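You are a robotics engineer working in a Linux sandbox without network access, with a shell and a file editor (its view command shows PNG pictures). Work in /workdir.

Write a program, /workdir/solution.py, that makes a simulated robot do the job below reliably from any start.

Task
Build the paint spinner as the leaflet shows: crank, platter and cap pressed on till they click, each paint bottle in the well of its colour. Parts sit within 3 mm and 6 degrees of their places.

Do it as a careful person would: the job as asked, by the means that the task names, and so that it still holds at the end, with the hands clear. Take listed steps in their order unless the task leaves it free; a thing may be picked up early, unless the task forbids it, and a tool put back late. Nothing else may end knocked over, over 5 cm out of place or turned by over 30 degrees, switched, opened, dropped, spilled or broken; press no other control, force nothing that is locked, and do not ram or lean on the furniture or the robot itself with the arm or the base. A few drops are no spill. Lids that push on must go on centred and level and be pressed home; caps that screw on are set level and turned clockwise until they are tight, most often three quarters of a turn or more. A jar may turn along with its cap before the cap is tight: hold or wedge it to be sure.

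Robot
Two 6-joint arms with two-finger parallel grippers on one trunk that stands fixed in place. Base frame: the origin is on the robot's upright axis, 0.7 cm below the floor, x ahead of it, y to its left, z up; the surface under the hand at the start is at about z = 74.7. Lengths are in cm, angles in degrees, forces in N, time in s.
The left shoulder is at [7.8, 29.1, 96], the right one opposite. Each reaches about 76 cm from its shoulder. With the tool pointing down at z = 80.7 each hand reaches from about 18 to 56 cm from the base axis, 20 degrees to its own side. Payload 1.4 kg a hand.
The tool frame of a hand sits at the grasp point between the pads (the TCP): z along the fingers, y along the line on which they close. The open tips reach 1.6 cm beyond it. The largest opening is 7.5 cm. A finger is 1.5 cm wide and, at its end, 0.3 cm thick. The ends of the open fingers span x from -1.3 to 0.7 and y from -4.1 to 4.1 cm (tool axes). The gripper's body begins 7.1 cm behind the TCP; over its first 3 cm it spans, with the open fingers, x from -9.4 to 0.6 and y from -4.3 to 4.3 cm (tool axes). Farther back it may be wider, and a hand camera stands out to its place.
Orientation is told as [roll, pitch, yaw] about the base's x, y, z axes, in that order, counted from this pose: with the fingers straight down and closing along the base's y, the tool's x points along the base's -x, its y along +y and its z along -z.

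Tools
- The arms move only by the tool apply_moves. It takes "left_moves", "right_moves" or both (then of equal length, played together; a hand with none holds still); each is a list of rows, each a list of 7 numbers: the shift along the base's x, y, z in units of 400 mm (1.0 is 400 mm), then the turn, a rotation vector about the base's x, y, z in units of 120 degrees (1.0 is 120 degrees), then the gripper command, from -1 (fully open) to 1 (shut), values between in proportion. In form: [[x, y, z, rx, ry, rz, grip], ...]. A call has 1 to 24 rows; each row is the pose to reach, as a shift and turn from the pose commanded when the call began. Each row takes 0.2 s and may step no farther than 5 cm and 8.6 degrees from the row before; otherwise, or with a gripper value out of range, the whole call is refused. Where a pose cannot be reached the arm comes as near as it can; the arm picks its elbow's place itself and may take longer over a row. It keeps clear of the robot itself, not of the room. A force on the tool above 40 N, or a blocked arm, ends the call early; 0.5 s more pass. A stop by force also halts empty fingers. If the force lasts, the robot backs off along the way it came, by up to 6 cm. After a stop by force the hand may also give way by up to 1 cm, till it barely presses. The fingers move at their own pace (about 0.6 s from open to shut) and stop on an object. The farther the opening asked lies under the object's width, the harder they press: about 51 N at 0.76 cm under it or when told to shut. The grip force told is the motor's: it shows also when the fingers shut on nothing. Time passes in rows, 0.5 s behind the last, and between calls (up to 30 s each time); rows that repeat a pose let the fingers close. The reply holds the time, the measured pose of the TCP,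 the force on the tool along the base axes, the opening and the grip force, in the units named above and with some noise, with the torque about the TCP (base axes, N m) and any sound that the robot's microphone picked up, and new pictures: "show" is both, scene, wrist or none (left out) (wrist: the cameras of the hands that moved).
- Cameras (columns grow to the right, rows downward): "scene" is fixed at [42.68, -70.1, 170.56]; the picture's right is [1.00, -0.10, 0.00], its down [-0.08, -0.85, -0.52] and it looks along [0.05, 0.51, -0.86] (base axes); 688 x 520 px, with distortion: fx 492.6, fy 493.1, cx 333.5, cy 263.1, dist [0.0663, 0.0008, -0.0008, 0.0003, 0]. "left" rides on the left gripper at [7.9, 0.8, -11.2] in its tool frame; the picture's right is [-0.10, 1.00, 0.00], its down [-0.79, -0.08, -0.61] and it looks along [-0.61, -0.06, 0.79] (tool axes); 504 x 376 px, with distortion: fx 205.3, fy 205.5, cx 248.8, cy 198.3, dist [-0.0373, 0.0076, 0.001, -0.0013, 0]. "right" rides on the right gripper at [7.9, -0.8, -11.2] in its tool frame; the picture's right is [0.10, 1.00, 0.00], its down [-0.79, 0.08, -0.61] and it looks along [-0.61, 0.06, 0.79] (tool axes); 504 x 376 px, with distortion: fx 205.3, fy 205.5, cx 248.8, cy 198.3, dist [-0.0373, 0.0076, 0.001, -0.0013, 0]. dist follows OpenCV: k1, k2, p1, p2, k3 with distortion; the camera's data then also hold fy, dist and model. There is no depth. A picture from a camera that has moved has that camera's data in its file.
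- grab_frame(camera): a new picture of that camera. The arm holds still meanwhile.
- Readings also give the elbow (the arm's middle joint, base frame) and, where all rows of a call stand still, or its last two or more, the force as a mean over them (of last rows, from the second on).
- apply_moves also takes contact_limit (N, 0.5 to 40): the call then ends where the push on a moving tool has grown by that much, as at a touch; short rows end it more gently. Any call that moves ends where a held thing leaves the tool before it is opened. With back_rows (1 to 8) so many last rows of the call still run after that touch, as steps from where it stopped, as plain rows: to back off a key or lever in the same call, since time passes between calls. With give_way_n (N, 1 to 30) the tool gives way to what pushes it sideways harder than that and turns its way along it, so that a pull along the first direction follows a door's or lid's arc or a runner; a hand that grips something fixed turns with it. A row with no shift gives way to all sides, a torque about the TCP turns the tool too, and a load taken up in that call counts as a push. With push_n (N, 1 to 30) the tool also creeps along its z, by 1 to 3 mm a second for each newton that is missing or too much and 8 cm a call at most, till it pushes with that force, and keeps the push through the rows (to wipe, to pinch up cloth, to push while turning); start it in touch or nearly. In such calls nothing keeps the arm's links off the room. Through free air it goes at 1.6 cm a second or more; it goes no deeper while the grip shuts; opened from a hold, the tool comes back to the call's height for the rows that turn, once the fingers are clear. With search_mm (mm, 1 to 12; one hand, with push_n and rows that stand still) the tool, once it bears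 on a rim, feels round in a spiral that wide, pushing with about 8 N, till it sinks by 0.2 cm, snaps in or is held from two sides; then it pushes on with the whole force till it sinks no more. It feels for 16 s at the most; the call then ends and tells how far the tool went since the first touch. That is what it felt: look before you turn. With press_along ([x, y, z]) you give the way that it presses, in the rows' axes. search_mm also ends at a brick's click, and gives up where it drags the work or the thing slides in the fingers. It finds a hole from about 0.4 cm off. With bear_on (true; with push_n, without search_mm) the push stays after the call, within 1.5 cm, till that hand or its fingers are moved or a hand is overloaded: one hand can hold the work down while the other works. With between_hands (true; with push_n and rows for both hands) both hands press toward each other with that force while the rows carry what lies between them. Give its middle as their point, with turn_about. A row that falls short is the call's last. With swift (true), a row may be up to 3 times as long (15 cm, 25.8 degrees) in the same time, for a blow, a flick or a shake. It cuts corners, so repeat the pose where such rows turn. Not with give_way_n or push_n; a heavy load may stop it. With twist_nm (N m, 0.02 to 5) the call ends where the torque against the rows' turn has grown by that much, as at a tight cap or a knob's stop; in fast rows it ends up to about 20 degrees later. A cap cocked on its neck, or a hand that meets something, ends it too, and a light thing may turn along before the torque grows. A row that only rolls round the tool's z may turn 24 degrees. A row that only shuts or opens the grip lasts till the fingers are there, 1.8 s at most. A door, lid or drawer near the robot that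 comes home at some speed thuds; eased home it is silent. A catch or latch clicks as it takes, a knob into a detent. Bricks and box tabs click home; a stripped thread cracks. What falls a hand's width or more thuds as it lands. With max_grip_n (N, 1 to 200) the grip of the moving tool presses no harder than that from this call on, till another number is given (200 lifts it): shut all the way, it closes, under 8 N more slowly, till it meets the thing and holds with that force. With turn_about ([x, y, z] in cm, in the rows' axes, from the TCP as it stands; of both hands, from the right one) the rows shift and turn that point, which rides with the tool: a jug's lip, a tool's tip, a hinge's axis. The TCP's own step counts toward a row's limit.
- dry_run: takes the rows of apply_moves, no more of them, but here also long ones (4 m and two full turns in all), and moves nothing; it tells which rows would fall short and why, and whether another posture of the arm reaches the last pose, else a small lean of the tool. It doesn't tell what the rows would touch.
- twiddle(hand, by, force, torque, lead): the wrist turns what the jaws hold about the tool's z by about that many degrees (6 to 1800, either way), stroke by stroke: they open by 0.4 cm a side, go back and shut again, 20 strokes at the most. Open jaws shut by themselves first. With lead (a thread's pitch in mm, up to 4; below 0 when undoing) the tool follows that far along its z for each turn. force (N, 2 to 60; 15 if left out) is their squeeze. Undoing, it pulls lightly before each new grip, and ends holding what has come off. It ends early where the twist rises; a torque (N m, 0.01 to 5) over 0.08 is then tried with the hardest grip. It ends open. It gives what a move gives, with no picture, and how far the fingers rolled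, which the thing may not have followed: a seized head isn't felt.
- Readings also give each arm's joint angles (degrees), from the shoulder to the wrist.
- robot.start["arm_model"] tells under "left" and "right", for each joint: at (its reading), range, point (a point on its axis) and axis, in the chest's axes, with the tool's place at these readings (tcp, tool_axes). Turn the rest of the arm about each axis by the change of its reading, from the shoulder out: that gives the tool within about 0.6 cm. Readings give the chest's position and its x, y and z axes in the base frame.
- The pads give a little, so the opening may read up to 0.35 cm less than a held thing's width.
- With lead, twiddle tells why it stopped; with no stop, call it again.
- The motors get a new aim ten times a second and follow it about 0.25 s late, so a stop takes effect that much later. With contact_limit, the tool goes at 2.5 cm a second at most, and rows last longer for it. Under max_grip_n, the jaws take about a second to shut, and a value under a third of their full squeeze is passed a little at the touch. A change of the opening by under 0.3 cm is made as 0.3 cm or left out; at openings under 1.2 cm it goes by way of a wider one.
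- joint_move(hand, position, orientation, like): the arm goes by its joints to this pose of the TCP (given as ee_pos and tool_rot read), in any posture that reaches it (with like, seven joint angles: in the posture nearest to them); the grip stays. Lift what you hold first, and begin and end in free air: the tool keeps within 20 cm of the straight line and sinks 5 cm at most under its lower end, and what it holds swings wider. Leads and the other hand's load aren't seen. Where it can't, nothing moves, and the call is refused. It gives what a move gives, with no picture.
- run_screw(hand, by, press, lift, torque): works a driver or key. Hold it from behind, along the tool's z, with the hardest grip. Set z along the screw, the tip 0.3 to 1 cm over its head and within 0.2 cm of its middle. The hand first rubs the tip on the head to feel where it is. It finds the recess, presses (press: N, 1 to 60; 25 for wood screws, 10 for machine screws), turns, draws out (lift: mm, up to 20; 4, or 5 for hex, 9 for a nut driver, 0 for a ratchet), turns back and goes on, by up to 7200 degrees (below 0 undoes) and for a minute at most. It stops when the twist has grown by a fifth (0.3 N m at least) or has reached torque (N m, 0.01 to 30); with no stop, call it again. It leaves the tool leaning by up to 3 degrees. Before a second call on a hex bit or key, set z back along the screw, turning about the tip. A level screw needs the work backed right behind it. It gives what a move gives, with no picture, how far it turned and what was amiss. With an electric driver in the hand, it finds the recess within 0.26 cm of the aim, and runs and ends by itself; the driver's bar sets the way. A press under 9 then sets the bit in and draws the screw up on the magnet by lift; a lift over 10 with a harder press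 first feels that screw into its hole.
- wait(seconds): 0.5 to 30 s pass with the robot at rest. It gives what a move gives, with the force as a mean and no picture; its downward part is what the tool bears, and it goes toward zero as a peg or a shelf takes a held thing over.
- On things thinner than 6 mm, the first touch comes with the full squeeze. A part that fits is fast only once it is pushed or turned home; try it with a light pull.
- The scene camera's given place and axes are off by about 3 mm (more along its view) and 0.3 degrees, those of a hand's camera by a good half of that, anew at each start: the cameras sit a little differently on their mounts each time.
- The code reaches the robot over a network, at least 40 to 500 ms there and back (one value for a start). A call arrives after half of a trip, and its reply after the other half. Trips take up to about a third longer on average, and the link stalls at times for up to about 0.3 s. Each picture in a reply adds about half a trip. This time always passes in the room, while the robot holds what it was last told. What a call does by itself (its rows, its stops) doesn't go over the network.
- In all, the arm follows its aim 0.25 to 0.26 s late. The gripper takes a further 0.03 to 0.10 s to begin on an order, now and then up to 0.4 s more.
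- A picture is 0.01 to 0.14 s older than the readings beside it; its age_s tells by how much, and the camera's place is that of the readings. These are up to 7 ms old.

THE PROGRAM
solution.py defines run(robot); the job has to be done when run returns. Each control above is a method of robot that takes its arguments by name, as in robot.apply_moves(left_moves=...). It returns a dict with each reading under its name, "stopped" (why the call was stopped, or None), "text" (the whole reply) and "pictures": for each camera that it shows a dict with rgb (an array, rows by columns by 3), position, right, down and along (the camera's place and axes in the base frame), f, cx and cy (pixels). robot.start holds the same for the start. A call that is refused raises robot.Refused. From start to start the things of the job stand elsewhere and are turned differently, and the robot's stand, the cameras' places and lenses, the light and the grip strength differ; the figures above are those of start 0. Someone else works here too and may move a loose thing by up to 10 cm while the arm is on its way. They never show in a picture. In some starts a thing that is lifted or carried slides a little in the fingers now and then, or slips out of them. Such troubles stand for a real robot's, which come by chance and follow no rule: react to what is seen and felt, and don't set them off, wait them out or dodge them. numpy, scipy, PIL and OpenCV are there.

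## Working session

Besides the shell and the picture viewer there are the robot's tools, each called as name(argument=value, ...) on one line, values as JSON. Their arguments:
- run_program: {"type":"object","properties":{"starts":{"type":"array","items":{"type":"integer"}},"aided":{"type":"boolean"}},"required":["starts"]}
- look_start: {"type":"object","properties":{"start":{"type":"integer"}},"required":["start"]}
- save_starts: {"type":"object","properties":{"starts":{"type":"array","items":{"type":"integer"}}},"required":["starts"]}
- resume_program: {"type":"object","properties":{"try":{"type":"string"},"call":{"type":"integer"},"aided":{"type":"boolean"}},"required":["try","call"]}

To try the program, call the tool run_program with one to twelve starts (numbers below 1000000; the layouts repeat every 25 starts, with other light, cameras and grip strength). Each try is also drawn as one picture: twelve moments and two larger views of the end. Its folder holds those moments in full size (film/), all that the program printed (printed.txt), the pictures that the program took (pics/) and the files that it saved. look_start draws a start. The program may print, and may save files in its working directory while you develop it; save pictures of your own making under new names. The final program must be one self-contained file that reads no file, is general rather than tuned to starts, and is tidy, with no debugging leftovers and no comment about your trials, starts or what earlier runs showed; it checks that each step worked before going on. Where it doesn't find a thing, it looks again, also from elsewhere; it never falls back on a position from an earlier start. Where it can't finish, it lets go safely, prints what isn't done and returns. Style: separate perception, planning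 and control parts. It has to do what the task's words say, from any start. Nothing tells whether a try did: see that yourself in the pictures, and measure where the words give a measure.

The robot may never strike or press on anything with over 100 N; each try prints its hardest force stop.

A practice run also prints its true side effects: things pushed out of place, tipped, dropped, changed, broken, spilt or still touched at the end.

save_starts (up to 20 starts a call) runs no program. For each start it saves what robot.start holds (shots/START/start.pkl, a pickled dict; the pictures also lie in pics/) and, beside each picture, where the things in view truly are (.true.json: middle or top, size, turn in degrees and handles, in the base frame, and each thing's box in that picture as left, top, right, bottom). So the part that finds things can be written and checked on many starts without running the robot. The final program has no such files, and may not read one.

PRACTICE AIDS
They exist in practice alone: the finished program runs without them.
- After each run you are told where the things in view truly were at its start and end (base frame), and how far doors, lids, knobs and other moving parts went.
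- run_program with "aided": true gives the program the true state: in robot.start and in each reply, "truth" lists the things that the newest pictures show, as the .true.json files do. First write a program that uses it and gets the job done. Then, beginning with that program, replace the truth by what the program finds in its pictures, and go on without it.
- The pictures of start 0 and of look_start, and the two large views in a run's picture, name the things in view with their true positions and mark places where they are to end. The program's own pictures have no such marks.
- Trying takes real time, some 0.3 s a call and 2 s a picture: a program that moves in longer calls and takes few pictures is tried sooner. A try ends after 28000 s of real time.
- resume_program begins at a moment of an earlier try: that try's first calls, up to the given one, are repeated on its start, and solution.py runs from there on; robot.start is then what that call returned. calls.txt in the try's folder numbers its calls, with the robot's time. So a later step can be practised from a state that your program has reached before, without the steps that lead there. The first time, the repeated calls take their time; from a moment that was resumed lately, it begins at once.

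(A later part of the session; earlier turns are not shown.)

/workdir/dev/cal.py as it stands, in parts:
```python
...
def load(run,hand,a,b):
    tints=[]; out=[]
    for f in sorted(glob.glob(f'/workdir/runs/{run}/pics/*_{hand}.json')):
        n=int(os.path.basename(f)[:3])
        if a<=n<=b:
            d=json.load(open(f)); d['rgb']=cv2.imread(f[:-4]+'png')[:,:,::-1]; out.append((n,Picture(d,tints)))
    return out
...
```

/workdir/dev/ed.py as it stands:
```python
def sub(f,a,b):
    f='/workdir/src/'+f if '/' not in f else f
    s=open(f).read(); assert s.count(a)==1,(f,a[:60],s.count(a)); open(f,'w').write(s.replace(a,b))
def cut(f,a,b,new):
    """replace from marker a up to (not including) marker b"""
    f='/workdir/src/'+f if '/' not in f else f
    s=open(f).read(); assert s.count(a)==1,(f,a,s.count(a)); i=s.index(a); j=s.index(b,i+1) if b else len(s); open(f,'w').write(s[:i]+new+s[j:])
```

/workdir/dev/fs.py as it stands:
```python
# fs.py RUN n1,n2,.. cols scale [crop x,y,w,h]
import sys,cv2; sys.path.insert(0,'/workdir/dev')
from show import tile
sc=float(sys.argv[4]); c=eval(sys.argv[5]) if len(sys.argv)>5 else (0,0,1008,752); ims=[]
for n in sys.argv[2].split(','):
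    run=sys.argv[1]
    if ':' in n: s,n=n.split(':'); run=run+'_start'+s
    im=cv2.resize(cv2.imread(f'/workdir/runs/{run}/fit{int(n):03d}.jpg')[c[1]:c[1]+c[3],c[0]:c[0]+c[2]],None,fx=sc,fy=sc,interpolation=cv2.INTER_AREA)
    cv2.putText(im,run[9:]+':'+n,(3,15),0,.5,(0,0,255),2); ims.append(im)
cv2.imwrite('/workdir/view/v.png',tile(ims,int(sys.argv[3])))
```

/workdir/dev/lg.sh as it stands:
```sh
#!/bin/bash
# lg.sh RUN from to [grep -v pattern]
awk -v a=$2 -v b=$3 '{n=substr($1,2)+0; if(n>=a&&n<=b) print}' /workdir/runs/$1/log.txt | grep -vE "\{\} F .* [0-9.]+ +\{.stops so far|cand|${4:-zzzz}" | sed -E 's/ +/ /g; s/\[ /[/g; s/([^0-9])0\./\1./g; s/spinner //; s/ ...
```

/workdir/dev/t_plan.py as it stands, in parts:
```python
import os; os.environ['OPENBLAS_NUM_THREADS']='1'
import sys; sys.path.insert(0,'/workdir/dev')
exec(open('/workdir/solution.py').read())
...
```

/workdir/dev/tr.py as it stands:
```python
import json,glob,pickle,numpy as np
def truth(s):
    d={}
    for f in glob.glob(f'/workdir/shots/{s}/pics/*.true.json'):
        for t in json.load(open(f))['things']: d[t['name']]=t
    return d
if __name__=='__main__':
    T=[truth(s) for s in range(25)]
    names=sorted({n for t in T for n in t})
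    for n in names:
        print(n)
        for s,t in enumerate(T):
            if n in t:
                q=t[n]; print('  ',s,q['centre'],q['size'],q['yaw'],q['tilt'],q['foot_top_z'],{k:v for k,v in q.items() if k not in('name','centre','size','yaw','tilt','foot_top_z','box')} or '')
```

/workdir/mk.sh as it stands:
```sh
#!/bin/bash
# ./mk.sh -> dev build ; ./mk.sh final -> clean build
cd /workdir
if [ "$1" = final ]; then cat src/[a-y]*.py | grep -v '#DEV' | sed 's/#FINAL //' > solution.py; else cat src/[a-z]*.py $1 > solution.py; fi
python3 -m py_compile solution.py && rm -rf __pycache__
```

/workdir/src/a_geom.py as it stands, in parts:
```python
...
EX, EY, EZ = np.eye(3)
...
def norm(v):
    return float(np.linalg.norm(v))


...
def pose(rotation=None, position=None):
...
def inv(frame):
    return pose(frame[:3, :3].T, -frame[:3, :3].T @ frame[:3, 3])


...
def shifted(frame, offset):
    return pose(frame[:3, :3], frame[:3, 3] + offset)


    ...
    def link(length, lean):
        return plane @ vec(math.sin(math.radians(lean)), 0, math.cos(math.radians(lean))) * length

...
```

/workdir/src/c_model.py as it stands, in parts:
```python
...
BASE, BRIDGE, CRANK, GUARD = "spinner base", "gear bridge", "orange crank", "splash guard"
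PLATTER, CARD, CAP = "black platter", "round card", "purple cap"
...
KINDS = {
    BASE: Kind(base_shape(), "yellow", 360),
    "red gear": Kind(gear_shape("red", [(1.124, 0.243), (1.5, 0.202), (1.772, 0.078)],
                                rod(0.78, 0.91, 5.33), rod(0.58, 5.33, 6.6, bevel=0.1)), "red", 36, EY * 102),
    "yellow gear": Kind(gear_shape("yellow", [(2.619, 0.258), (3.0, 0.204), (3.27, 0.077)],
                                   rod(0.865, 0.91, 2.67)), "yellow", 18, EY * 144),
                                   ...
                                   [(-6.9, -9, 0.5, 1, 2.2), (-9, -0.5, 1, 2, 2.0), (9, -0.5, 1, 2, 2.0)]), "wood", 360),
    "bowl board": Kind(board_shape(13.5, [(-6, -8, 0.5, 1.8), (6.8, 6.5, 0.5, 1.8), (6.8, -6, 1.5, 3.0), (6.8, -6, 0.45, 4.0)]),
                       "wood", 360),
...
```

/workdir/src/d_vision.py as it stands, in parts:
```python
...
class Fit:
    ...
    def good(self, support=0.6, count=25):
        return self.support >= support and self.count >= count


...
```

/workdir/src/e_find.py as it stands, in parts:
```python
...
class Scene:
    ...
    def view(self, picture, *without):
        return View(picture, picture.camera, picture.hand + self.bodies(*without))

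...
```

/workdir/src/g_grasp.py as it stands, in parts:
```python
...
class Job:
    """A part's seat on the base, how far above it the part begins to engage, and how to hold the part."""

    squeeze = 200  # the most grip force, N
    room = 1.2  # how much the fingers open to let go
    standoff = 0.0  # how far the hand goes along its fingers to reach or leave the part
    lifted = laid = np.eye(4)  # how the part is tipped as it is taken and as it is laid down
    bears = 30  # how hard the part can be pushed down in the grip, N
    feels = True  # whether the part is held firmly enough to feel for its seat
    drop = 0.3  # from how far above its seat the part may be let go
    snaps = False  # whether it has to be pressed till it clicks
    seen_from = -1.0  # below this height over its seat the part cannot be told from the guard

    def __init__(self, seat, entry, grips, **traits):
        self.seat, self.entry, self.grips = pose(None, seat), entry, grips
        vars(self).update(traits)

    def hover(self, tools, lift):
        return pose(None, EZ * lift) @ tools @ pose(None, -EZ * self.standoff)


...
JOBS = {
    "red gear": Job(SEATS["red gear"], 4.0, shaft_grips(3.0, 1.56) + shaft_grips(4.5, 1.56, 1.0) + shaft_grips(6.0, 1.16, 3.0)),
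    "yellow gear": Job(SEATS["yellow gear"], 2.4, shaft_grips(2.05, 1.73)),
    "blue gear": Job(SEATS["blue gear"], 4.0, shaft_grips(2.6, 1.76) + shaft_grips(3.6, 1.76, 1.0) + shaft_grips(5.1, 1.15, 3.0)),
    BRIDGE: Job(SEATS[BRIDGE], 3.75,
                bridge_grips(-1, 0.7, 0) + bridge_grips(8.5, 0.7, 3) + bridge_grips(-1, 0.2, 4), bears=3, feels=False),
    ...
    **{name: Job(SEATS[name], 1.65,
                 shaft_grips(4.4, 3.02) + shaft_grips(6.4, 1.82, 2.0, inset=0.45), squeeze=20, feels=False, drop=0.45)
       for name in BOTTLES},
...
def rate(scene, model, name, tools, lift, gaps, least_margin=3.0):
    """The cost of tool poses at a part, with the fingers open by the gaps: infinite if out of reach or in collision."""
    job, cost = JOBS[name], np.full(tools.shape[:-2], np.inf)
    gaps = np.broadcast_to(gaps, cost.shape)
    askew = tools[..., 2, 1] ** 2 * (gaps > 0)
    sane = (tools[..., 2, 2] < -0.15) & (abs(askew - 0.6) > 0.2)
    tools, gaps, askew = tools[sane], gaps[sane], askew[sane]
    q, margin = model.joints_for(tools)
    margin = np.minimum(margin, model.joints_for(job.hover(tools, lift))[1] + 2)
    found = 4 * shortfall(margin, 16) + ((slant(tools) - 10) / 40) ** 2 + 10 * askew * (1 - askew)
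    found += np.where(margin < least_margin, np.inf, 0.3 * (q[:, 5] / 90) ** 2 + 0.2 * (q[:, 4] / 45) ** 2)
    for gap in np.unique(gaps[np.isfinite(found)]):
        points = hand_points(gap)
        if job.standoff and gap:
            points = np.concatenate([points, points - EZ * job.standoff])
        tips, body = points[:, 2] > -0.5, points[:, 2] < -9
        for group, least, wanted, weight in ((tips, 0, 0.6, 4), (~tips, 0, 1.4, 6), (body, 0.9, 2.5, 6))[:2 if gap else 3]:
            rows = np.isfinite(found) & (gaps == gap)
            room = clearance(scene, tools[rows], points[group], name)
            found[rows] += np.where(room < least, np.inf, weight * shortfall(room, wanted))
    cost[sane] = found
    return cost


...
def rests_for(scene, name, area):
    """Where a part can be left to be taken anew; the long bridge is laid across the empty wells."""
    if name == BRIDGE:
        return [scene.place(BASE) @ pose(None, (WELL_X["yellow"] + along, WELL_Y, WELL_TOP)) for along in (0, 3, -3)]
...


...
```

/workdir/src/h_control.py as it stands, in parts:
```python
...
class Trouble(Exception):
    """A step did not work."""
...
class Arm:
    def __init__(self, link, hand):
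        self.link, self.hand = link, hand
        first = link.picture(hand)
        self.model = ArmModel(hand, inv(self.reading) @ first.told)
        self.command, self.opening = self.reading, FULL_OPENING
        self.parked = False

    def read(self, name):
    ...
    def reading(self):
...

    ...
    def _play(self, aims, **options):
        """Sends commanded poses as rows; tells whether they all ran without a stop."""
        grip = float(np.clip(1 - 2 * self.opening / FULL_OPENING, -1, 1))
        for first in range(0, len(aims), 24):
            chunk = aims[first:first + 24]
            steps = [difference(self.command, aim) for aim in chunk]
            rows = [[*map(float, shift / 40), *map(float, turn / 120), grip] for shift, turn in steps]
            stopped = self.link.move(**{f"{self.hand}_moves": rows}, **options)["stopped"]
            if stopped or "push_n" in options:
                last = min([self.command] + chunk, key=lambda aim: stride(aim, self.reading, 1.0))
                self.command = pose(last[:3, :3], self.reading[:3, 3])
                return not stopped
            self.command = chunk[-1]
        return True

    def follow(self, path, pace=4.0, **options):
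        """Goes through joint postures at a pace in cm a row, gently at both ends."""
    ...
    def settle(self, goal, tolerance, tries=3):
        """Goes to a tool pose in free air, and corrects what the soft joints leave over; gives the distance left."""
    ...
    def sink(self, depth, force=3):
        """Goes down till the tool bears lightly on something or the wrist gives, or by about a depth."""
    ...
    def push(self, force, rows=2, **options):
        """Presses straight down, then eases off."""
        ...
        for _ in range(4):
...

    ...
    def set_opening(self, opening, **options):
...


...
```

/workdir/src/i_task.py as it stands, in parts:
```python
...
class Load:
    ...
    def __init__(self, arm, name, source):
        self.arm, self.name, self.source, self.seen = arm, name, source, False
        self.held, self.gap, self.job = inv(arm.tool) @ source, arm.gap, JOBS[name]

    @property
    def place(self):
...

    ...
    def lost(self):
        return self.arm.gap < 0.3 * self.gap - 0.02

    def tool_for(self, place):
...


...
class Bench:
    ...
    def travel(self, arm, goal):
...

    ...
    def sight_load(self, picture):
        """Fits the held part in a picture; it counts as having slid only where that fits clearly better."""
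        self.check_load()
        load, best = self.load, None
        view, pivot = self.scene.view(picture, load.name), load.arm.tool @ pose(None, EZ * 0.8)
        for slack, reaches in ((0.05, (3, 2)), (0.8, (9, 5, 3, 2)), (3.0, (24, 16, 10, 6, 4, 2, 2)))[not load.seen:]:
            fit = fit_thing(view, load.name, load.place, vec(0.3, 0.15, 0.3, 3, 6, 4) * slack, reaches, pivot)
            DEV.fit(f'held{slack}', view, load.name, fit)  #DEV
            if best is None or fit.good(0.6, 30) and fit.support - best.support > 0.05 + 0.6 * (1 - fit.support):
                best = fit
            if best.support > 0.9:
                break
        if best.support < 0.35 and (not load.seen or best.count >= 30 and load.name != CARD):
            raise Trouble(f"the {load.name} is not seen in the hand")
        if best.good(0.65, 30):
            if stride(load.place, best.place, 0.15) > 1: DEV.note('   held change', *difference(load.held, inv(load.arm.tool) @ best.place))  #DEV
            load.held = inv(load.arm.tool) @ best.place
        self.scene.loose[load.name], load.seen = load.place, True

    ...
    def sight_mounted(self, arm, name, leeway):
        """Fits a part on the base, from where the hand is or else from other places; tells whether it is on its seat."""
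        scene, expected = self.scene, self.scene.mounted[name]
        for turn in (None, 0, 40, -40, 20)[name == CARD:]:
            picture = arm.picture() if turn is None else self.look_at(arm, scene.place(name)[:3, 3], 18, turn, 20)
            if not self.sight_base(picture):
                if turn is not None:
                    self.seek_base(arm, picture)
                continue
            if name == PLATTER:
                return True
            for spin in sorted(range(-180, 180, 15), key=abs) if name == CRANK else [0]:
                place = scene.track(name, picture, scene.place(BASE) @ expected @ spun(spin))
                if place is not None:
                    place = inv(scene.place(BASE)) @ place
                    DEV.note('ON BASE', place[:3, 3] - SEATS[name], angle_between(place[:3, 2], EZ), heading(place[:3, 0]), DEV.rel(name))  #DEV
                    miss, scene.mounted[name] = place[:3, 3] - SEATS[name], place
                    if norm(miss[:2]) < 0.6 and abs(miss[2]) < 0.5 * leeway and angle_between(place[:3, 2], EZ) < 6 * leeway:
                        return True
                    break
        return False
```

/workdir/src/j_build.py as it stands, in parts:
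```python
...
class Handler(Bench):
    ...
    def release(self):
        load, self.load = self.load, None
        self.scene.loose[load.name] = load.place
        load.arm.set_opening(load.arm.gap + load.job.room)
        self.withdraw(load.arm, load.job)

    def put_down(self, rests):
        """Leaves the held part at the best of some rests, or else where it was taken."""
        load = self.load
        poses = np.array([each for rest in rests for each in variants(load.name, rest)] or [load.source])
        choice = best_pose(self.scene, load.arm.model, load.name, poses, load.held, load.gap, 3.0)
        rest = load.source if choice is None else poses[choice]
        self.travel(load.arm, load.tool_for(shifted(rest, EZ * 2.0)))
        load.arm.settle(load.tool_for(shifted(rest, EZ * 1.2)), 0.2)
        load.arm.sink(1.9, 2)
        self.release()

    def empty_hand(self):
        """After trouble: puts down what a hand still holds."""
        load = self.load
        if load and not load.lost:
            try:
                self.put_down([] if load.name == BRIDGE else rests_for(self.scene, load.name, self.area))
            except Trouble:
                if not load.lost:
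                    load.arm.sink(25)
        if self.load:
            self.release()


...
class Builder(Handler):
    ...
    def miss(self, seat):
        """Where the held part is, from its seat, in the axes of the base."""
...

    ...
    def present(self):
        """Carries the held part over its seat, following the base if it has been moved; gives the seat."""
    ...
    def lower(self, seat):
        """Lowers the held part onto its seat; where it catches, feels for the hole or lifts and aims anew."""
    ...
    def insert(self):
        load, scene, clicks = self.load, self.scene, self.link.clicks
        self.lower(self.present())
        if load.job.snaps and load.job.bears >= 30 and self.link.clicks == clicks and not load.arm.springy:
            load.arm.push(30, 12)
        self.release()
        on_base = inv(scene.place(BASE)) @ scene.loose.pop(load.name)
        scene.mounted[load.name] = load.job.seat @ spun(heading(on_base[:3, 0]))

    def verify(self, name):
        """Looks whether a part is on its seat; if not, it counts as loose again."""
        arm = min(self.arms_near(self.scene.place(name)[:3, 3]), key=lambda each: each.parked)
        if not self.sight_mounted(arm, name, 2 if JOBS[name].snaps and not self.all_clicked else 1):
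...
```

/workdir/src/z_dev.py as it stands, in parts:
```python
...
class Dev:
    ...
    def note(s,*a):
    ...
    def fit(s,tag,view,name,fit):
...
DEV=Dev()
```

```bash
cd /workdir; grep -nE "=====|fit#" runs/031_start20/log.txt | sed -n '/===== black/,/===== round/p' | cut -c1-120
```

```text
332:[289 452s] ===== black platter
334:[292 456s] fit#114 track black platter 0.98 122 err [-0.18 -0.11  0.49] tilt 1.3/0 yaw 0.0
339:[306 473s] fit#115 track black platter 0.96 104 err [-0.49 -0.29  0.97] tilt 2.6/0 yaw 0.0
341:[309 477s] fit#116 track black platter 0.97 120 err [-0.22  0.08  0.48] tilt 1.7/0 yaw -0.0
344:[320 490s] fit#117 held0.8 black platter 0.89 129 err [-0.17 -0.16  0.51] tilt 2.0/0 yaw 0.0
345:[320 490s] fit#118 held3.0 black platter 0.88 127 err [-0.17 -0.15  0.51] tilt 2.0/0 yaw -0.0
346:[322 494s] fit#119 held0.05 black platter 0.88 128 err [-0.02 -0.23  0.43] tilt 1.0/1 yaw 0.0
347:[322 494s] fit#120 held0.8 black platter 0.88 128 err [-0.   -0.23  0.41] tilt 1.2/1 yaw 0.0
348:[322 494s] fit#121 held3.0 black platter 0.89 128 err [-0.   -0.23  0.41] tilt 1.2/1 yaw 0.0
349:[322 494s] fit#122 base spinner base 0.88 165 err [ 0.03 -0.17  0.52] tilt 0.4/0 yaw -0.8
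350:[324 495s] fit#123 held0.05 black platter 0.87 129 err [-0.07 -0.26  0.31] tilt 0.5/1 yaw 0.0
351:[324 495s] fit#124 held0.8 black platter 0.88 128 err [-0.05 -0.26  0.29] tilt 0.6/1 yaw -0.0
352:[324 495s] fit#125 held3.0 black platter 0.87 127 err [-0.05 -0.26  0.3 ] tilt 0.6/1 yaw -0.0
353:[324 495s] fit#126 base spinner base 0.88 156 err [-0.02 -0.25  0.49] tilt 0.4/0 yaw -0.9
358:[329 501s] fit#127 base spinner base 0.66 231 err [ 0.03 -0.25  0.46] tilt 0.3/0 yaw -0.7
362:[334 509s] fit#128 base spinner base 0.93 134 err [ 0.04 -0.18  0.56] tilt 0.1/0 yaw -0.7
363:[334 509s] ===== round card
```

```bash
cd /workdir && python3 dev/fs.py 031_start20 123,127,128,133 2 0.6 && echo ok
```

```text
ok
```

View /workdir/view/v.png

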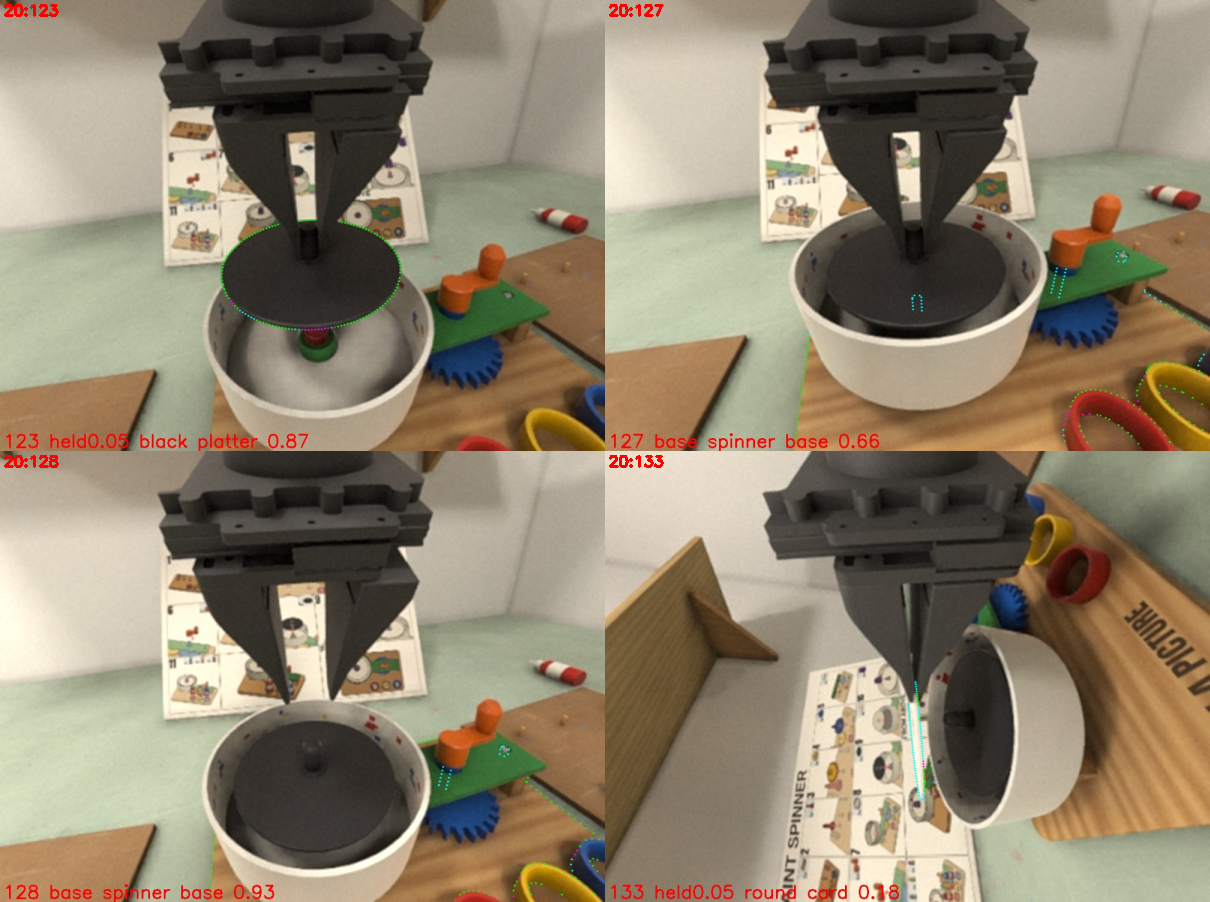

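```bash
cd /workdir && for s in 23 19; do grep -B12 "not seen in the hand" runs/031_start$s/log.txt | sed -E 's/ +/ /g' | cut -c1-130; echo; done; grep -n "def fill" -A16 src/d_vision.py; grep -n "class Fit" -A14 src/d_vision.py
```

```text
[455 687s] fit#184 track purple cap 1.00 94 err [-0.49 0.75 -0.31] tilt 0.8/0 yaw 0.0
[455 687s] ON BASE [0.03 0. 0.01] 0.84 61.87 T [ 0.04 -0.12 0.1 ] tilt 0 yaw 44
[455 687s] ===== blue paint bottle
[455 687s] plan blue paint bottle right 4.89 slant 49.24 [14. 69. 50. 8. 2. -0.] [0. 0. 4.4] 4.82 None
[459 703s] fit#185 track blue paint bottle 0.79 134 err [-0.43 0.41 -0.4 ] tilt 1.4/0 yaw -0.0
[459 703s] plan blue paint bottle right 3.87 slant 48.72 [14. 69. 51. 9. 1. 0.] [0. 0. 4.4] 4.82 None
[469 715s] . r 3 [0. 0. 0.] {'max_grip_n': 20} F [-1.4, -0.6, 1.0] gap 2.88 19.20 
[471 717s] fit#186 held0.8 blue paint bottle 0.59 146 err [-0.54 0.56 -0.12] tilt 1.4/1 yaw -0.0
[471 717s] fit#187 held3.0 blue paint bottle 0.60 148 err [-0.58 0.54 -0.12] tilt 1.6/1 yaw 0.0
[473 721s] fit#188 held0.05 blue paint bottle 0.20 127 err [-0.44 0.8 -0.72] tilt 0.2/2 yaw -0.0
[473 721s] fit#189 held0.8 blue paint bottle 0.55 119 err [-0.45 0.83 -0.39] tilt 0.9/2 yaw -0.0
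[473 721s] fit#190 held3.0 blue paint bottle 0.37 110 err [-0.8 0.82 -0.43] tilt 6.7/2 yaw 0.0
[473 721s] TROUBLE the blue paint bottle is not seen in the hand


182:    def fill(self, shape, place):
183-        """How well the inside of a shape has its colours, and the share of it that is in sight."""
184-        body = Posed(shape, self.into @ place)
185-        pixels = self.picture.project(body.points)
186-        low, high = pixels.min(0), pixels.max(0)
187-        if body.points[:, 2].min() < 1 or not self.picture.within(pixels, 0).any():
188-            return 0.0, 0.0
189-        pixels = low + (np.mgrid[0:20, 0:20].reshape(2, -1).T + 0.5) / 20 * (high - low)
190-        rays = self.picture.rays(pixels)
191-        nearness, colours = body.cast(rays)
192-        seen = (nearness > cast_all(self.others, rays)[0] * 0.98) & self.picture.within(pixels, 0)
193-        spots = np.rint(pixels[seen]).astype(int)
194-        chances = [self.picture.chance(COLOURS[colour])[y, x] for colour, (x, y) in zip(colours[seen], spots)]
195-        return (float(np.mean(chances)), seen.sum() / (nearness > 0).sum()) if chances else (0.0, 0.0)
196-
197-
198-class Fit:
198:class Fit:
199-    """A fitted pose, its covariance, and the share of the outline that the picture confirms."""
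200-
201-    def __init__(self, place, covariance, support, count):
202-        self.place, self.covariance, self.support, self.count = place, covariance, support, count
203-
204-    def good(self, support=0.6, count=25):
205-        return self.support >= support and self.count >= count
206-
207-
208-def nudge(step):
209-    return pose(rot(step[3:6]), step[:3])
210-
211-
212-def fit_outline(views, shape, expected, pivot, sigmas, reaches=(10, 5, 3, 2), start=None):
```

```bash
cd /workdir && cp -r src /tmp/src_031 && cat > /tmp/e.py <<'EOF'
import sys; sys.path.insert(0,'/workdir/dev')
from ed import *
sub('h_control.py',"        self.parked = False\n","        self.parked = self.dropped = False\n")
sub('h_control.py',"""                self.command = pose(last[:3, :3], self.reading[:3, 3])
                return not stopped
""","""                self.command = pose(last[:3, :3], self.reading[:3, 3])
                if "left the tool" in str(stopped):
                    self.dropped, self.opening = True, self.gap
                    raise Trouble(f"a part slipped out of the {self.hand} hand")
                return not stopped
""")
sub('i_task.py',"""        self.held, self.gap, self.job = inv(arm.tool) @ source, arm.gap, JOBS[name]
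""","""        self.held, self.gap, self.job = inv(arm.tool) @ source, arm.gap, JOBS[name]
        arm.dropped = False
""")
sub('i_task.py',"return self.arm.gap < 0.3 * self.gap - 0.02","return self.arm.dropped or self.arm.gap < 0.3 * self.gap - 0.02")
sub('i_task.py',"if best is None or fit.good(0.6, 30) and","if best is None or fit.good(load.job.outlined, 30) and")
sub('i_task.py',"if best.good(0.65, 30):","if best.good(load.job.outlined, 30):")
sub('i_task.py',"""            if name == PLATTER:
                return True
""","""            if name == PLATTER:  # its shadow in the guard hides its outline
                fill, seen = scene.view(picture, name).fill(KINDS[name].shape, scene.place(name))
                DEV.note('platter fill', fill, seen)  #DEV
                if fill > 0.6 and seen > 0.3:
                    return True
                continue
""")
sub('g_grasp.py',"""    seen_from = -1.0 ""","""    outlined = 0.62  # how much of its outline must be seen in the hand to tell its pose
    seen_from = -1.0 """)
sub('g_grasp.py',"squeeze=20, feels=False, drop=0.45)","squeeze=200, feels=False, drop=0.45,\n                 outlined=0.5)")
sub('g_grasp.py',"points = np.concatenate([points, points - EZ * job.standoff])","points = np.concatenate([points - EZ * back for back in np.linspace(0, job.standoff, 5)])")
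sub('c_model.py',"[(-6, -8, 0.5, 1.8), (6.8, 6.5, 0.5, 1.8),","[(-6, -8, 0.7, 2.3), (6.8, 6.5, 0.7, 2.3),")
sub('j_build.py',"load.arm.set_opening(load.arm.gap + load.job.room)","load.arm.set_opening(max(load.gap, load.arm.gap) + load.job.room)")
sub('j_build.py',"""        self.lower(self.present())
        if load.job.snaps and load.job.bears >= 30 and self.link.clicks == clicks and not load.arm.springy:
            load.arm.push(30, 12)
        self.release()
""","""        try:
            self.lower(self.present())
            if load.job.snaps and load.job.bears >= 30 and self.link.clicks == clicks and not load.arm.springy:
                load.arm.push(30, 12)
        except Trouble:
            fell_on_seat = load.lost and norm(self.miss(load.job.seat)[:2]) < 1.5
            if not fell_on_seat:
                raise
        self.release()
""")
EOF
python3 /tmp/e.py && ./mk.sh && cat dev/t_plan.py && cat src/f_plan.py | sed -n 1,103p
```

```text
import os; os.environ['OPENBLAS_NUM_THREADS']='1'
import sys; sys.path.insert(0,'/workdir/dev')
exec(open('/workdir/solution.py').read())
from tr import truth
DEV.quiet=True
def scene_of(s,flip=0):
    T=truth(s); sc=Scene(); sc.table=T[BASE]['foot_top_z'][0]
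    for n,t in T.items():
        if n not in KINDS: continue
        k=KINDS[n]; st=k.stances[0] if t['tilt']<60 else k.stances[1+flip*(n==CRANK)]
        P=spun(t['yaw'])@st; sc.loose[n]=shifted(P,t['centre']-apply(P,k.shape.middle))
        if t['tilt']<3: sc.loose[n][2,3]=t['foot_top_z'][0]
    return sc
if __name__=='__main__':
  M=[ArmModel(h,pose(None,[7.9,0,-11.2])) for h in HANDS]
  names=eval(sys.argv[1]) if len(sys.argv)>1 else list(JOBS)
  for s in range(25):
    sc=scene_of(s,s%2); o=[]; t0=time.time()
    if len(sys.argv)>2: sc.loose[BASE]=shifted(sc.loose[BASE],eval(sys.argv[2]))
    area=kit_area(sc)
    for n in JOBS:
        if n in sc.loose and n in names:
            p=TransferPlanner(sc,M,n,area).plan()
            o.append('NONE'.ljust(11) if p is None else f"{p.model.hand[0]}{angle_between(p.take[:3,2],-EZ):.0f}{'' if p.rest is None else 'v'} {p.cost:.1f}".ljust(11))
        elif n in names: o.append('-'.ljust(11))
        sc.loose.pop(n,0); sc.mounted[n]=JOBS[n].seat
    print(f'{s:2d}',*o,round(time.time()-t0))


# =====================================================================
# Planning: clearance, paths and places to look from
# =====================================================================

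CRUISE_HEIGHT, CRUISE_RADIUS = 10.5, 56.0
PARKED = {"left": vec(60, -10, 105, 60, 0, 0), "right": vec(-60, -10, 105, 60, 0, 0)}
TRUNK = Shape(("black", prism(oblong(TRUNK_FRONT, 43), 0, TRUNK_TOP)),
              *[("black", rod(6, TRUNK_TOP, 102, root[:2])) for root in ARM_ROOT.values()])


def distances(scene, cloud, *without):
    """How far points are from the table, the trunk and the things, up to 2 cm; under a thing there is no room."""
    flat = cloud.reshape(-1, 3)
    least = np.minimum(flat[:, 2] - scene.table, 2.0)
    x, y, z = np.ascontiguousarray(flat.T)
    for shape, place in scene.bodies(*without) + [(TRUNK, np.eye(4))]:
        corners = apply(place, shape.points)
        low, high = corners.min(0) - 2, corners.max(0) + 2
        near = np.flatnonzero((x > low[0]) & (x < high[0]) & (y > low[1]) & (y < high[1]) & (z < high[2]))
        local = apply(inv(place), flat[near])
        if place[2, 2] > 0.9:
            local[:, 2] = np.maximum(local[:, 2], 0.07)
        least[near] = np.minimum(least[near], shape.distance(local))
    return least.reshape(cloud.shape[:-1])


def clearance(scene, tools, points, *without):
    """For each tool pose, the least distance of the given points of the hand."""
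    tools = np.asarray(tools)
    return distances(scene, points @ np.swapaxes(tools[..., :3, :3], -1, -2) + tools[..., None, :3, 3], *without).min(-1)


def nearest_joints(model, tool):
    """Joints that reach a pose or come close to it within their limits; at full stretch the tool leans a little."""
    across = np.cross(unit(model.outward(tool[:3, 3])), EZ)
    for lean in np.arange(0, 4.1, 0.5):
        q, margin = model.joints_for(turned(tool, across * lean, tool[:3, 3]))
        if abs(margin) > 0.01:
            break
    return np.clip(q, JOINT_LOW + 1, JOINT_HIGH - 1)


def between(a, b):
    """Joint postures from a (left out) to b, a few degrees apart."""
    return list(np.linspace(a, b, int(abs(b - a).max() / 3) + 2)[1:])


def climb(model, tool, points, floor):
    """Postures that raise the hand till all its points are above a floor, then draw it in."""
    path = [nearest_joints(model, tool)]
    while apply(model.tool_at(path[-1]), points)[:, 2].min() < floor and len(path) < 25:
        tool = shifted(tool, EZ * 1.5)
        path.append(nearest_joints(model, tool))
    outward = model.outward(tool[:3, 3])
    for back in np.arange(2, norm(outward) - CRUISE_RADIUS, 2):
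        path.append(nearest_joints(model, shifted(tool, -unit(outward) * back)))
    return path


def plan_path(scene, model, start, goal, points, *without):
    """Joint postures from one tool pose to another: straight if near and free, else over everything."""
    def room(path):
        return clearance(scene, [model.tool_at(q) for q in path], points, *without)

    path = between(nearest_joints(model, start), nearest_joints(model, goal))
    if norm(difference(start, goal)[0]) < 12 and room(path).min() > 1.2:
        return path
    for extra in (0, 3, 6, 10):
        floor = scene.table + CRUISE_HEIGHT + extra
        up, down = climb(model, start, points, floor), climb(model, goal, points, floor)
        across = between(up[-1], down[-1])
        lowest = min(apply(model.tool_at(q), points)[:, 2].min() for q in across)
        if room(across).min() > 1.2 and lowest > scene.table + CRUISE_HEIGHT - 1:
            break
    return up[1:] + across + down[-2::-1]


def look_pose(model, target, distance, turn=0.0, lean=0.0, floor=0.0):
    """A reachable tool pose whose camera has the target in the free half of its picture, or None."""
    sight, points = rot(EY * -16) @ EZ, hand_points(FULL_OPENING)
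    for farther, more in sorted(itertools.product(range(0, 24, 3), range(-20, 50, 5)), key=lambda c: c[0] * 3 + abs(c[1])):
        rotation = tool_rotation(heading(model.outward(target)) + turn, lean + more)
        tool = pose(rotation, target - rotation @ (model.mount[:3, 3] + sight * (distance + farther)))
        if model.joints_for(tool)[1] > 5 and apply(tool, points)[:, 2].min() > floor:
            return tool
    return None


def survey_poses(model, table, turn):
    """High tool poses from which the hand's camera sees that arm's side of the table."""
    side, poses = (1 if model.hand == "left" else -1), []
    for bearing, radius, height, lean in ((-50, 27, 24, 5), (-12, 48, 23, 22), (25, 48, 23, 22), (25, 27, 24, 5)):
        yaw = side * bearing + turn
        spot = ARM_ROOT[model.hand] * (1, 1, 0) + rot(EZ * yaw) @ vec(radius, 0, table + height)
        poses.append(pose(tool_rotation(yaw, lean), spot))
    return poses


def kit_area(scene):
    """The outline round all that stands on the table: within it there is sure to be table."""
    return cv2.convexHull(np.concatenate([apply(place, shape.points)[:, :2] for shape, place in scene.bodies()]).astype(np.float32))
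```

```bash
cd /workdir && timeout 550 python3 dev/t_plan.py "[CARD]" 2>&1 | cut -c1-150
```

```text
 0 r73 13.6    0
 1 r73 16.4    0
 2 r73 10.5    0
 3 l73 11.8    0
 4 r73 10.6    0
 5 r73 10.6    0
 6 r73 10.7    0
 7 r73 10.4    0
 8 l73 11.3    0
 9 l73 11.2    0
10 r73 10.4    0
11 l73 10.2    0
12 r73 10.9    0
13 l73 11.7    0
14 r73 10.7    0
15 r73 10.5    0
16 l73 13.9    0
17 r73 10.3    0
18 r73 10.9    0
19 l73 11.8    0
20 l73 10.5    0
21 l73 11.7    0
22 r73 10.5    0
23 l73 10.2    0
24 r73 10.8    0
```

```bash
cd /workdir && cat dev/rs.sh; grep "=====" runs/031_start9/log.txt | tr '\n' ' '; dev/rs.sh 031_start9 $(grep "===== blue paint" runs/031_start9/log.txt | head -1 | sed -E 's/\[([0-9]+).*/\1/')
```

```text
#!/bin/bash
# rs.sh RUN CALL [extra] : dev build that resumes from checkpoint cpCALL.pkl of RUN
cd /workdir; echo "CP='$(base64 -w0 runs/$1/cp$2.pkl)'" > /tmp/cp.py; cat $3 /dev/null >> /tmp/cp.py; ./mk.sh /tmp/cp.py
[45 72s] ===== red gear [90 166s] ===== yellow gear [138 253s] ===== blue gear [163 297s] ===== gear bridge [207 377s] ===== orange crank [308 581s] ===== splash guard [331 619s] ===== black platter [360 664s] ===== round card [404 744s] ===== purple cap [429 785s] ===== blue paint bottle 
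```

resume_program(try="031_start9", call=429, aided=true)

```text
start 9: the program ran to its end; ended at 954 s after 109 calls; force stops 0; side effects: none; picture: runs/034_start9/film.png
truly, at the start (base frame, cm): spinner base middle [51.3, 15.5, 77.7], turned -89.0 degrees; red gear middle [70.9, 3.3, 77.9], turned -57.0 degrees; yellow gear middle [57.8, -40.5, 76.0], turned -65.0 degrees; blue gear middle [64.2, -26.7, 78.3], turned -138.0 degrees; gear bridge middle [52.0, -15.2, 77.5], turned -84.0 degrees; splash guard middle [51.1, 59.8, 77.7], turned -158.0 degrees; round card middle [42.3, 43.0, 77.7], turned -92.0 degrees; red paint bottle middle [32.8, -16.0, 78.8], turned -126.0 degrees; yellow paint bottle middle [37.3, 0.4, 78.8], turned 98.0 degrees; blue paint bottle middle [35.6, -25.6, 78.8], turned 34.0 degrees; orange crank middle [41.1, -10.8, 76.4], turned -9.0 degrees; black platter middle [55.3, 42.6, 77.2], turned -92.0 degrees; purple cap middle [30.5, 29.0, 76.0], turned -98.0 degrees; bowl board middle [48.5, 49.6, 76.6], turned -92.0 degrees; gear board middle [52.5, -15.2, 75.7], turned -84.0 degrees
truly, at the end (base frame, cm): spinner base middle [51.3, 15.5, 77.7], turned -89.0 degrees; yellow gear middle [53.8, 17.0, 78.1], turned 174.0 degrees; blue gear middle [53.9, 10.1, 79.6], turned 14.0 degrees; gear bridge middle [53.8, 14.8, 80.5], turned -89.0 degrees; splash guard middle [53.6, 21.7, 82.5], turned 164.0 degrees; round card middle [53.7, 21.5, 83.8], turned -92.0 degrees; red paint bottle middle [45.1, 14.4, 80.8], turned -8.0 degrees; yellow paint bottle middle [45.1, 9.5, 80.8], turned 67.0 degrees; blue paint bottle middle [45.2, 4.5, 80.8], turned 83.0 degrees; orange crank middle [53.8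, 8.8, 83.4], turned -91.0 degrees; black platter middle [53.6, 21.6, 83.9], turned -115.0 degrees; purple cap middle [53.6, 21.6, 85.3], turned -78.0 degrees; bowl board middle [48.5, 49.6, 76.6], turned -92.0 degrees
The paint spinner is built.
```

```bash
cd /workdir && dev/lg.sh 034_start9 429 600 "base spinner" 140 | head -50
```

```text
[431] ===== blue paint bottle
[431] plan blue paint bottle right .07 slant 17.03 [9. 15. 133. 15. -. 6.] [. . 4.4] 4.82 None
[435] fit#153 track blue paint bottle .98 106 err [-.3 -.25 .06] tilt 1.3/0 yaw -.0
[435] fit#154 track gear board .99 152 err [-.36 -.52 -. ] tilt 1.0/0 yaw -.7
[435] plan blue paint bottle right -.93 slant 16.72 [10. 15. 133. 15. -1. 4.] [. . 4.4] 4.82 None
[440] . r 3 [. . .] {'max_grip_n': 200} F [-2.3, -.9, .6] gap 2.83 54.90 
[442] fit#155 held.8 blue paint bottle .22 109 err [-.2 -.59 2.29] tilt 22.0/1 yaw .0
[442] fit#156 held3.0 blue paint bottle .34 92 err [-.02 -.14 1.2 ] tilt 29.1/1 yaw -.0
[442] TROUBLE the blue paint bottle is not seen in the hand
[447] . r 4 [. . .] {'push_n': 2} F [.8, 1.5, 7.6] gap 1.58 56.20 
[454] fit#157 lost blue paint bottle .06 87 err [1.7 1.07 2.71] tilt 3.6/0 yaw .0
[454] plan blue paint bottle left .00 slant 9.44 [-38. 29. 110. 29. -. -4.] [. . 4.4] 4.82 None
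[457] fit#158 track blue paint bottle 1.00 103 err [-.17 -.49 .15] tilt .8/0 yaw -.0
[457] plan blue paint bottle left -1.00 slant 9.20 [-38. 29. 110. 29. 1. 1.] [. . 4.4] 4.82 None
[464] . l 3 [. . .] {'max_grip_n': 200} F [-.4, -.6, -.2] gap 2.83 55.50 
[466] fit#159 held.8 blue paint bottle .92 133 err [-.09 -.29 .4 ] tilt .7/1 yaw -.0
[466] held change [-.15 . -.32] [-.32 -.1 .44]
[468] fit#160 held.05 blue paint bottle .88 125 err [.02 -.32 .41] tilt .5/1 yaw -.0
[468] fit#161 held.8 blue paint bottle .85 125 err [-. -.3 .43] tilt .6/1 yaw .0
[468] fit#162 held3.0 blue paint bottle .84 128 err [-. -.3 .44] tilt .6/1 yaw .0
[470] fit#164 held.05 blue paint bottle .89 123 err [.04 -.34 .38] tilt .2/1 yaw .0
[470] fit#165 held.8 blue paint bottle .88 123 err [.04 -.34 .38] tilt .2/1 yaw -.0
[470] fit#166 held3.0 blue paint bottle .89 123 err [.05 -.35 .38] tilt .2/1 yaw -.0
[471] hover [-.09 -.08 2.02] 29.21
[472] . l 4 [. . .] {'push_n': 3} F [-.2, -.4, .6] gap 2.83 55.80 
[473] . l 8 [. . .] {'push_n': 3} F [-1.1, -.2, .3] gap 2.83 55.70 
[474] . l 4 [. . .] {'push_n': 3} F [1.0, -.7, .2] gap 2.83 57.00 
[475] . l 4 [. . .] {'push_n': 3} F [3.2, -2.5, 6.0] gap 2.83 55.80 
[476] . l 4 [. . .] {'push_n': 3} F [-.6, .0, 3.0] gap 2.83 56.20 
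[477] fit#168 held.05 blue paint bottle .86 109 err [-.03 -.39 .46] tilt .0/1 yaw .0
[477] fit#169 held.8 blue paint bottle .86 109 err [-.06 -.37 .49] tilt .3/1 yaw .0
[477] fit#170 held3.0 blue paint bottle .86 106 err [-.07 -.36 .51] tilt .3/1 yaw -.0
[477] seen [.02 .01 -.09] T [-.11 -.09 . ] tilt 1 yaw 172
[480] fit#173 track blue paint bottle .97 92 err [.01 -.46 .46] tilt .8/0 yaw .0
[480] ON BASE [.02 -.02 -.17] .70 50.22 T [-.11 -.09 . ] tilt 0 yaw 172
[480] ===== yellow paint bottle
[480] plan yellow paint bottle left .08 slant 9.92 [-45. 42. 88. 38. . 2.] [. . 4.4] 4.82 None
[483] fit#174 track yellow paint bottle .95 100 err [-.11 -.36 .35] tilt .5/0 yaw -.0
[483] fit#175 track gear board 1.00 43 err [-.23 -.66 .23] tilt 1.0/0 yaw -.8
[483] plan yellow paint bottle left -.92 slant 9.62 [-45. 43. 86. 39. . -1.] [. . 4.4] 4.82 None
[490] . l 3 [. . .] {'max_grip_n': 200} F [.0, .1, 1.6] gap 2.81 56.10 
[493] fit#176 held.8 yellow paint bottle .88 125 err [-.16 -.46 .49] tilt .8/0 yaw -.0
[493] fit#177 held3.0 yellow paint bottle .89 125 err [-.17 -.45 .5 ] tilt .7/0 yaw -.0
[495] fit#178 held.05 yellow paint bottle .92 113 err [-.07 -.41 .32] tilt .2/1 yaw .0
[497] fit#180 held.05 yellow paint bottle .93 104 err [-.1 -.46 .3 ] tilt .2/1 yaw .0
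[498] hover [-.02 -.07 2.02] 37.45
[499] . l 4 [. . .] {'push_n': 3} F [-2.0, 1.0, -.2] gap 2.81 56.20 
[500] . l 8 [. . .] {'push_n': 3} F [1.6, -2.5, .5] gap 2.81 55.70 
[501] . l 4 [. . .] {'push_n': 3} F [1.0, -.4, .9] gap 2.81 55.90 
[502] . l 4 [. . .] {'push_n': 3} F [-1.5, 1.0, 5.7] gap 2.81 55.60 
```

```bash
cd /workdir && cat > /tmp/e.py <<'EOF'
import sys; sys.path.insert(0,'/workdir/dev')
from ed import *
sub('g_grasp.py',"squeeze=200, feels=False","squeeze=38, feels=False")
sub('i_task.py',"""        self.arm, self.name, self.source, self.seen = arm, name, source, False
""","""        self.arm, self.name, self.source, self.seen = arm, name, source, False
        self.doubt = 0.0  # how much lower than believed it may hang
""")
sub('i_task.py',"""load.name != CARD):
            raise""","""load.name != CARD):
            load.doubt = 4.0
            raise""")
sub('j_build.py',"""        self.travel(load.arm, load.tool_for(shifted(rest, EZ * 2.0)))
        load.arm.settle(load.tool_for(shifted(rest, EZ * 1.2)), 0.2)
        load.arm.sink(1.9, 2)
""","""        height = 1.2 + load.doubt
        self.travel(load.arm, load.tool_for(shifted(rest, EZ * (height + 0.8))))
        load.arm.settle(load.tool_for(shifted(rest, EZ * height)), 0.2)
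        load.arm.sink(height + 0.7, 2)
""")
cut('j_build.py',"    def empty_hand(self):","\n\n# ====",'''    def empty_hand(self):
        """After trouble: puts down what a hand still holds, on the spot if it has only just been lifted."""
        load = self.load
        if load and load.seen and not load.lost:
            with contextlib.suppress(Trouble):
                self.put_down([] if load.name == BRIDGE else rests_for(self.scene, load.name, self.area))
        if self.load and not load.lost:
            with contextlib.suppress(Trouble):
                load.arm.sink(25 if load.seen else 3.3, 2)
        if self.load:
            self.release()
''')
EOF
python3 /tmp/e.py; sed -n 1,30p src/a_geom.py
```

```text
"""Builds the paint spinner: gears, bridge, crank, guard, platter, card, cap, bottles."""
import itertools
import math

import cv2
import numpy as np
from scipy.optimize import least_squares
from scipy.spatial.transform import Rotation

# =====================================================================
# Geometry (cm, degrees; a pose is a 4 x 4 matrix)
# =====================================================================

EX, EY, EZ = np.eye(3)
DOWN = np.diag([-1.0, 1.0, -1.0])
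HANDS = ("left", "right")


def vec(*values):
    return np.array(values, float)


def norm(v):
    return float(np.linalg.norm(v))


def unit(v):
    v = np.asarray(v, float)
    return v / np.maximum(np.linalg.norm(v, axis=-1, keepdims=True), 1e-12)
```

```bash
cd /workdir && sed -i 's/^import itertools$/import contextlib\nimport itertools/' src/a_geom.py && ./mk.sh
```

```text
(no output)
```

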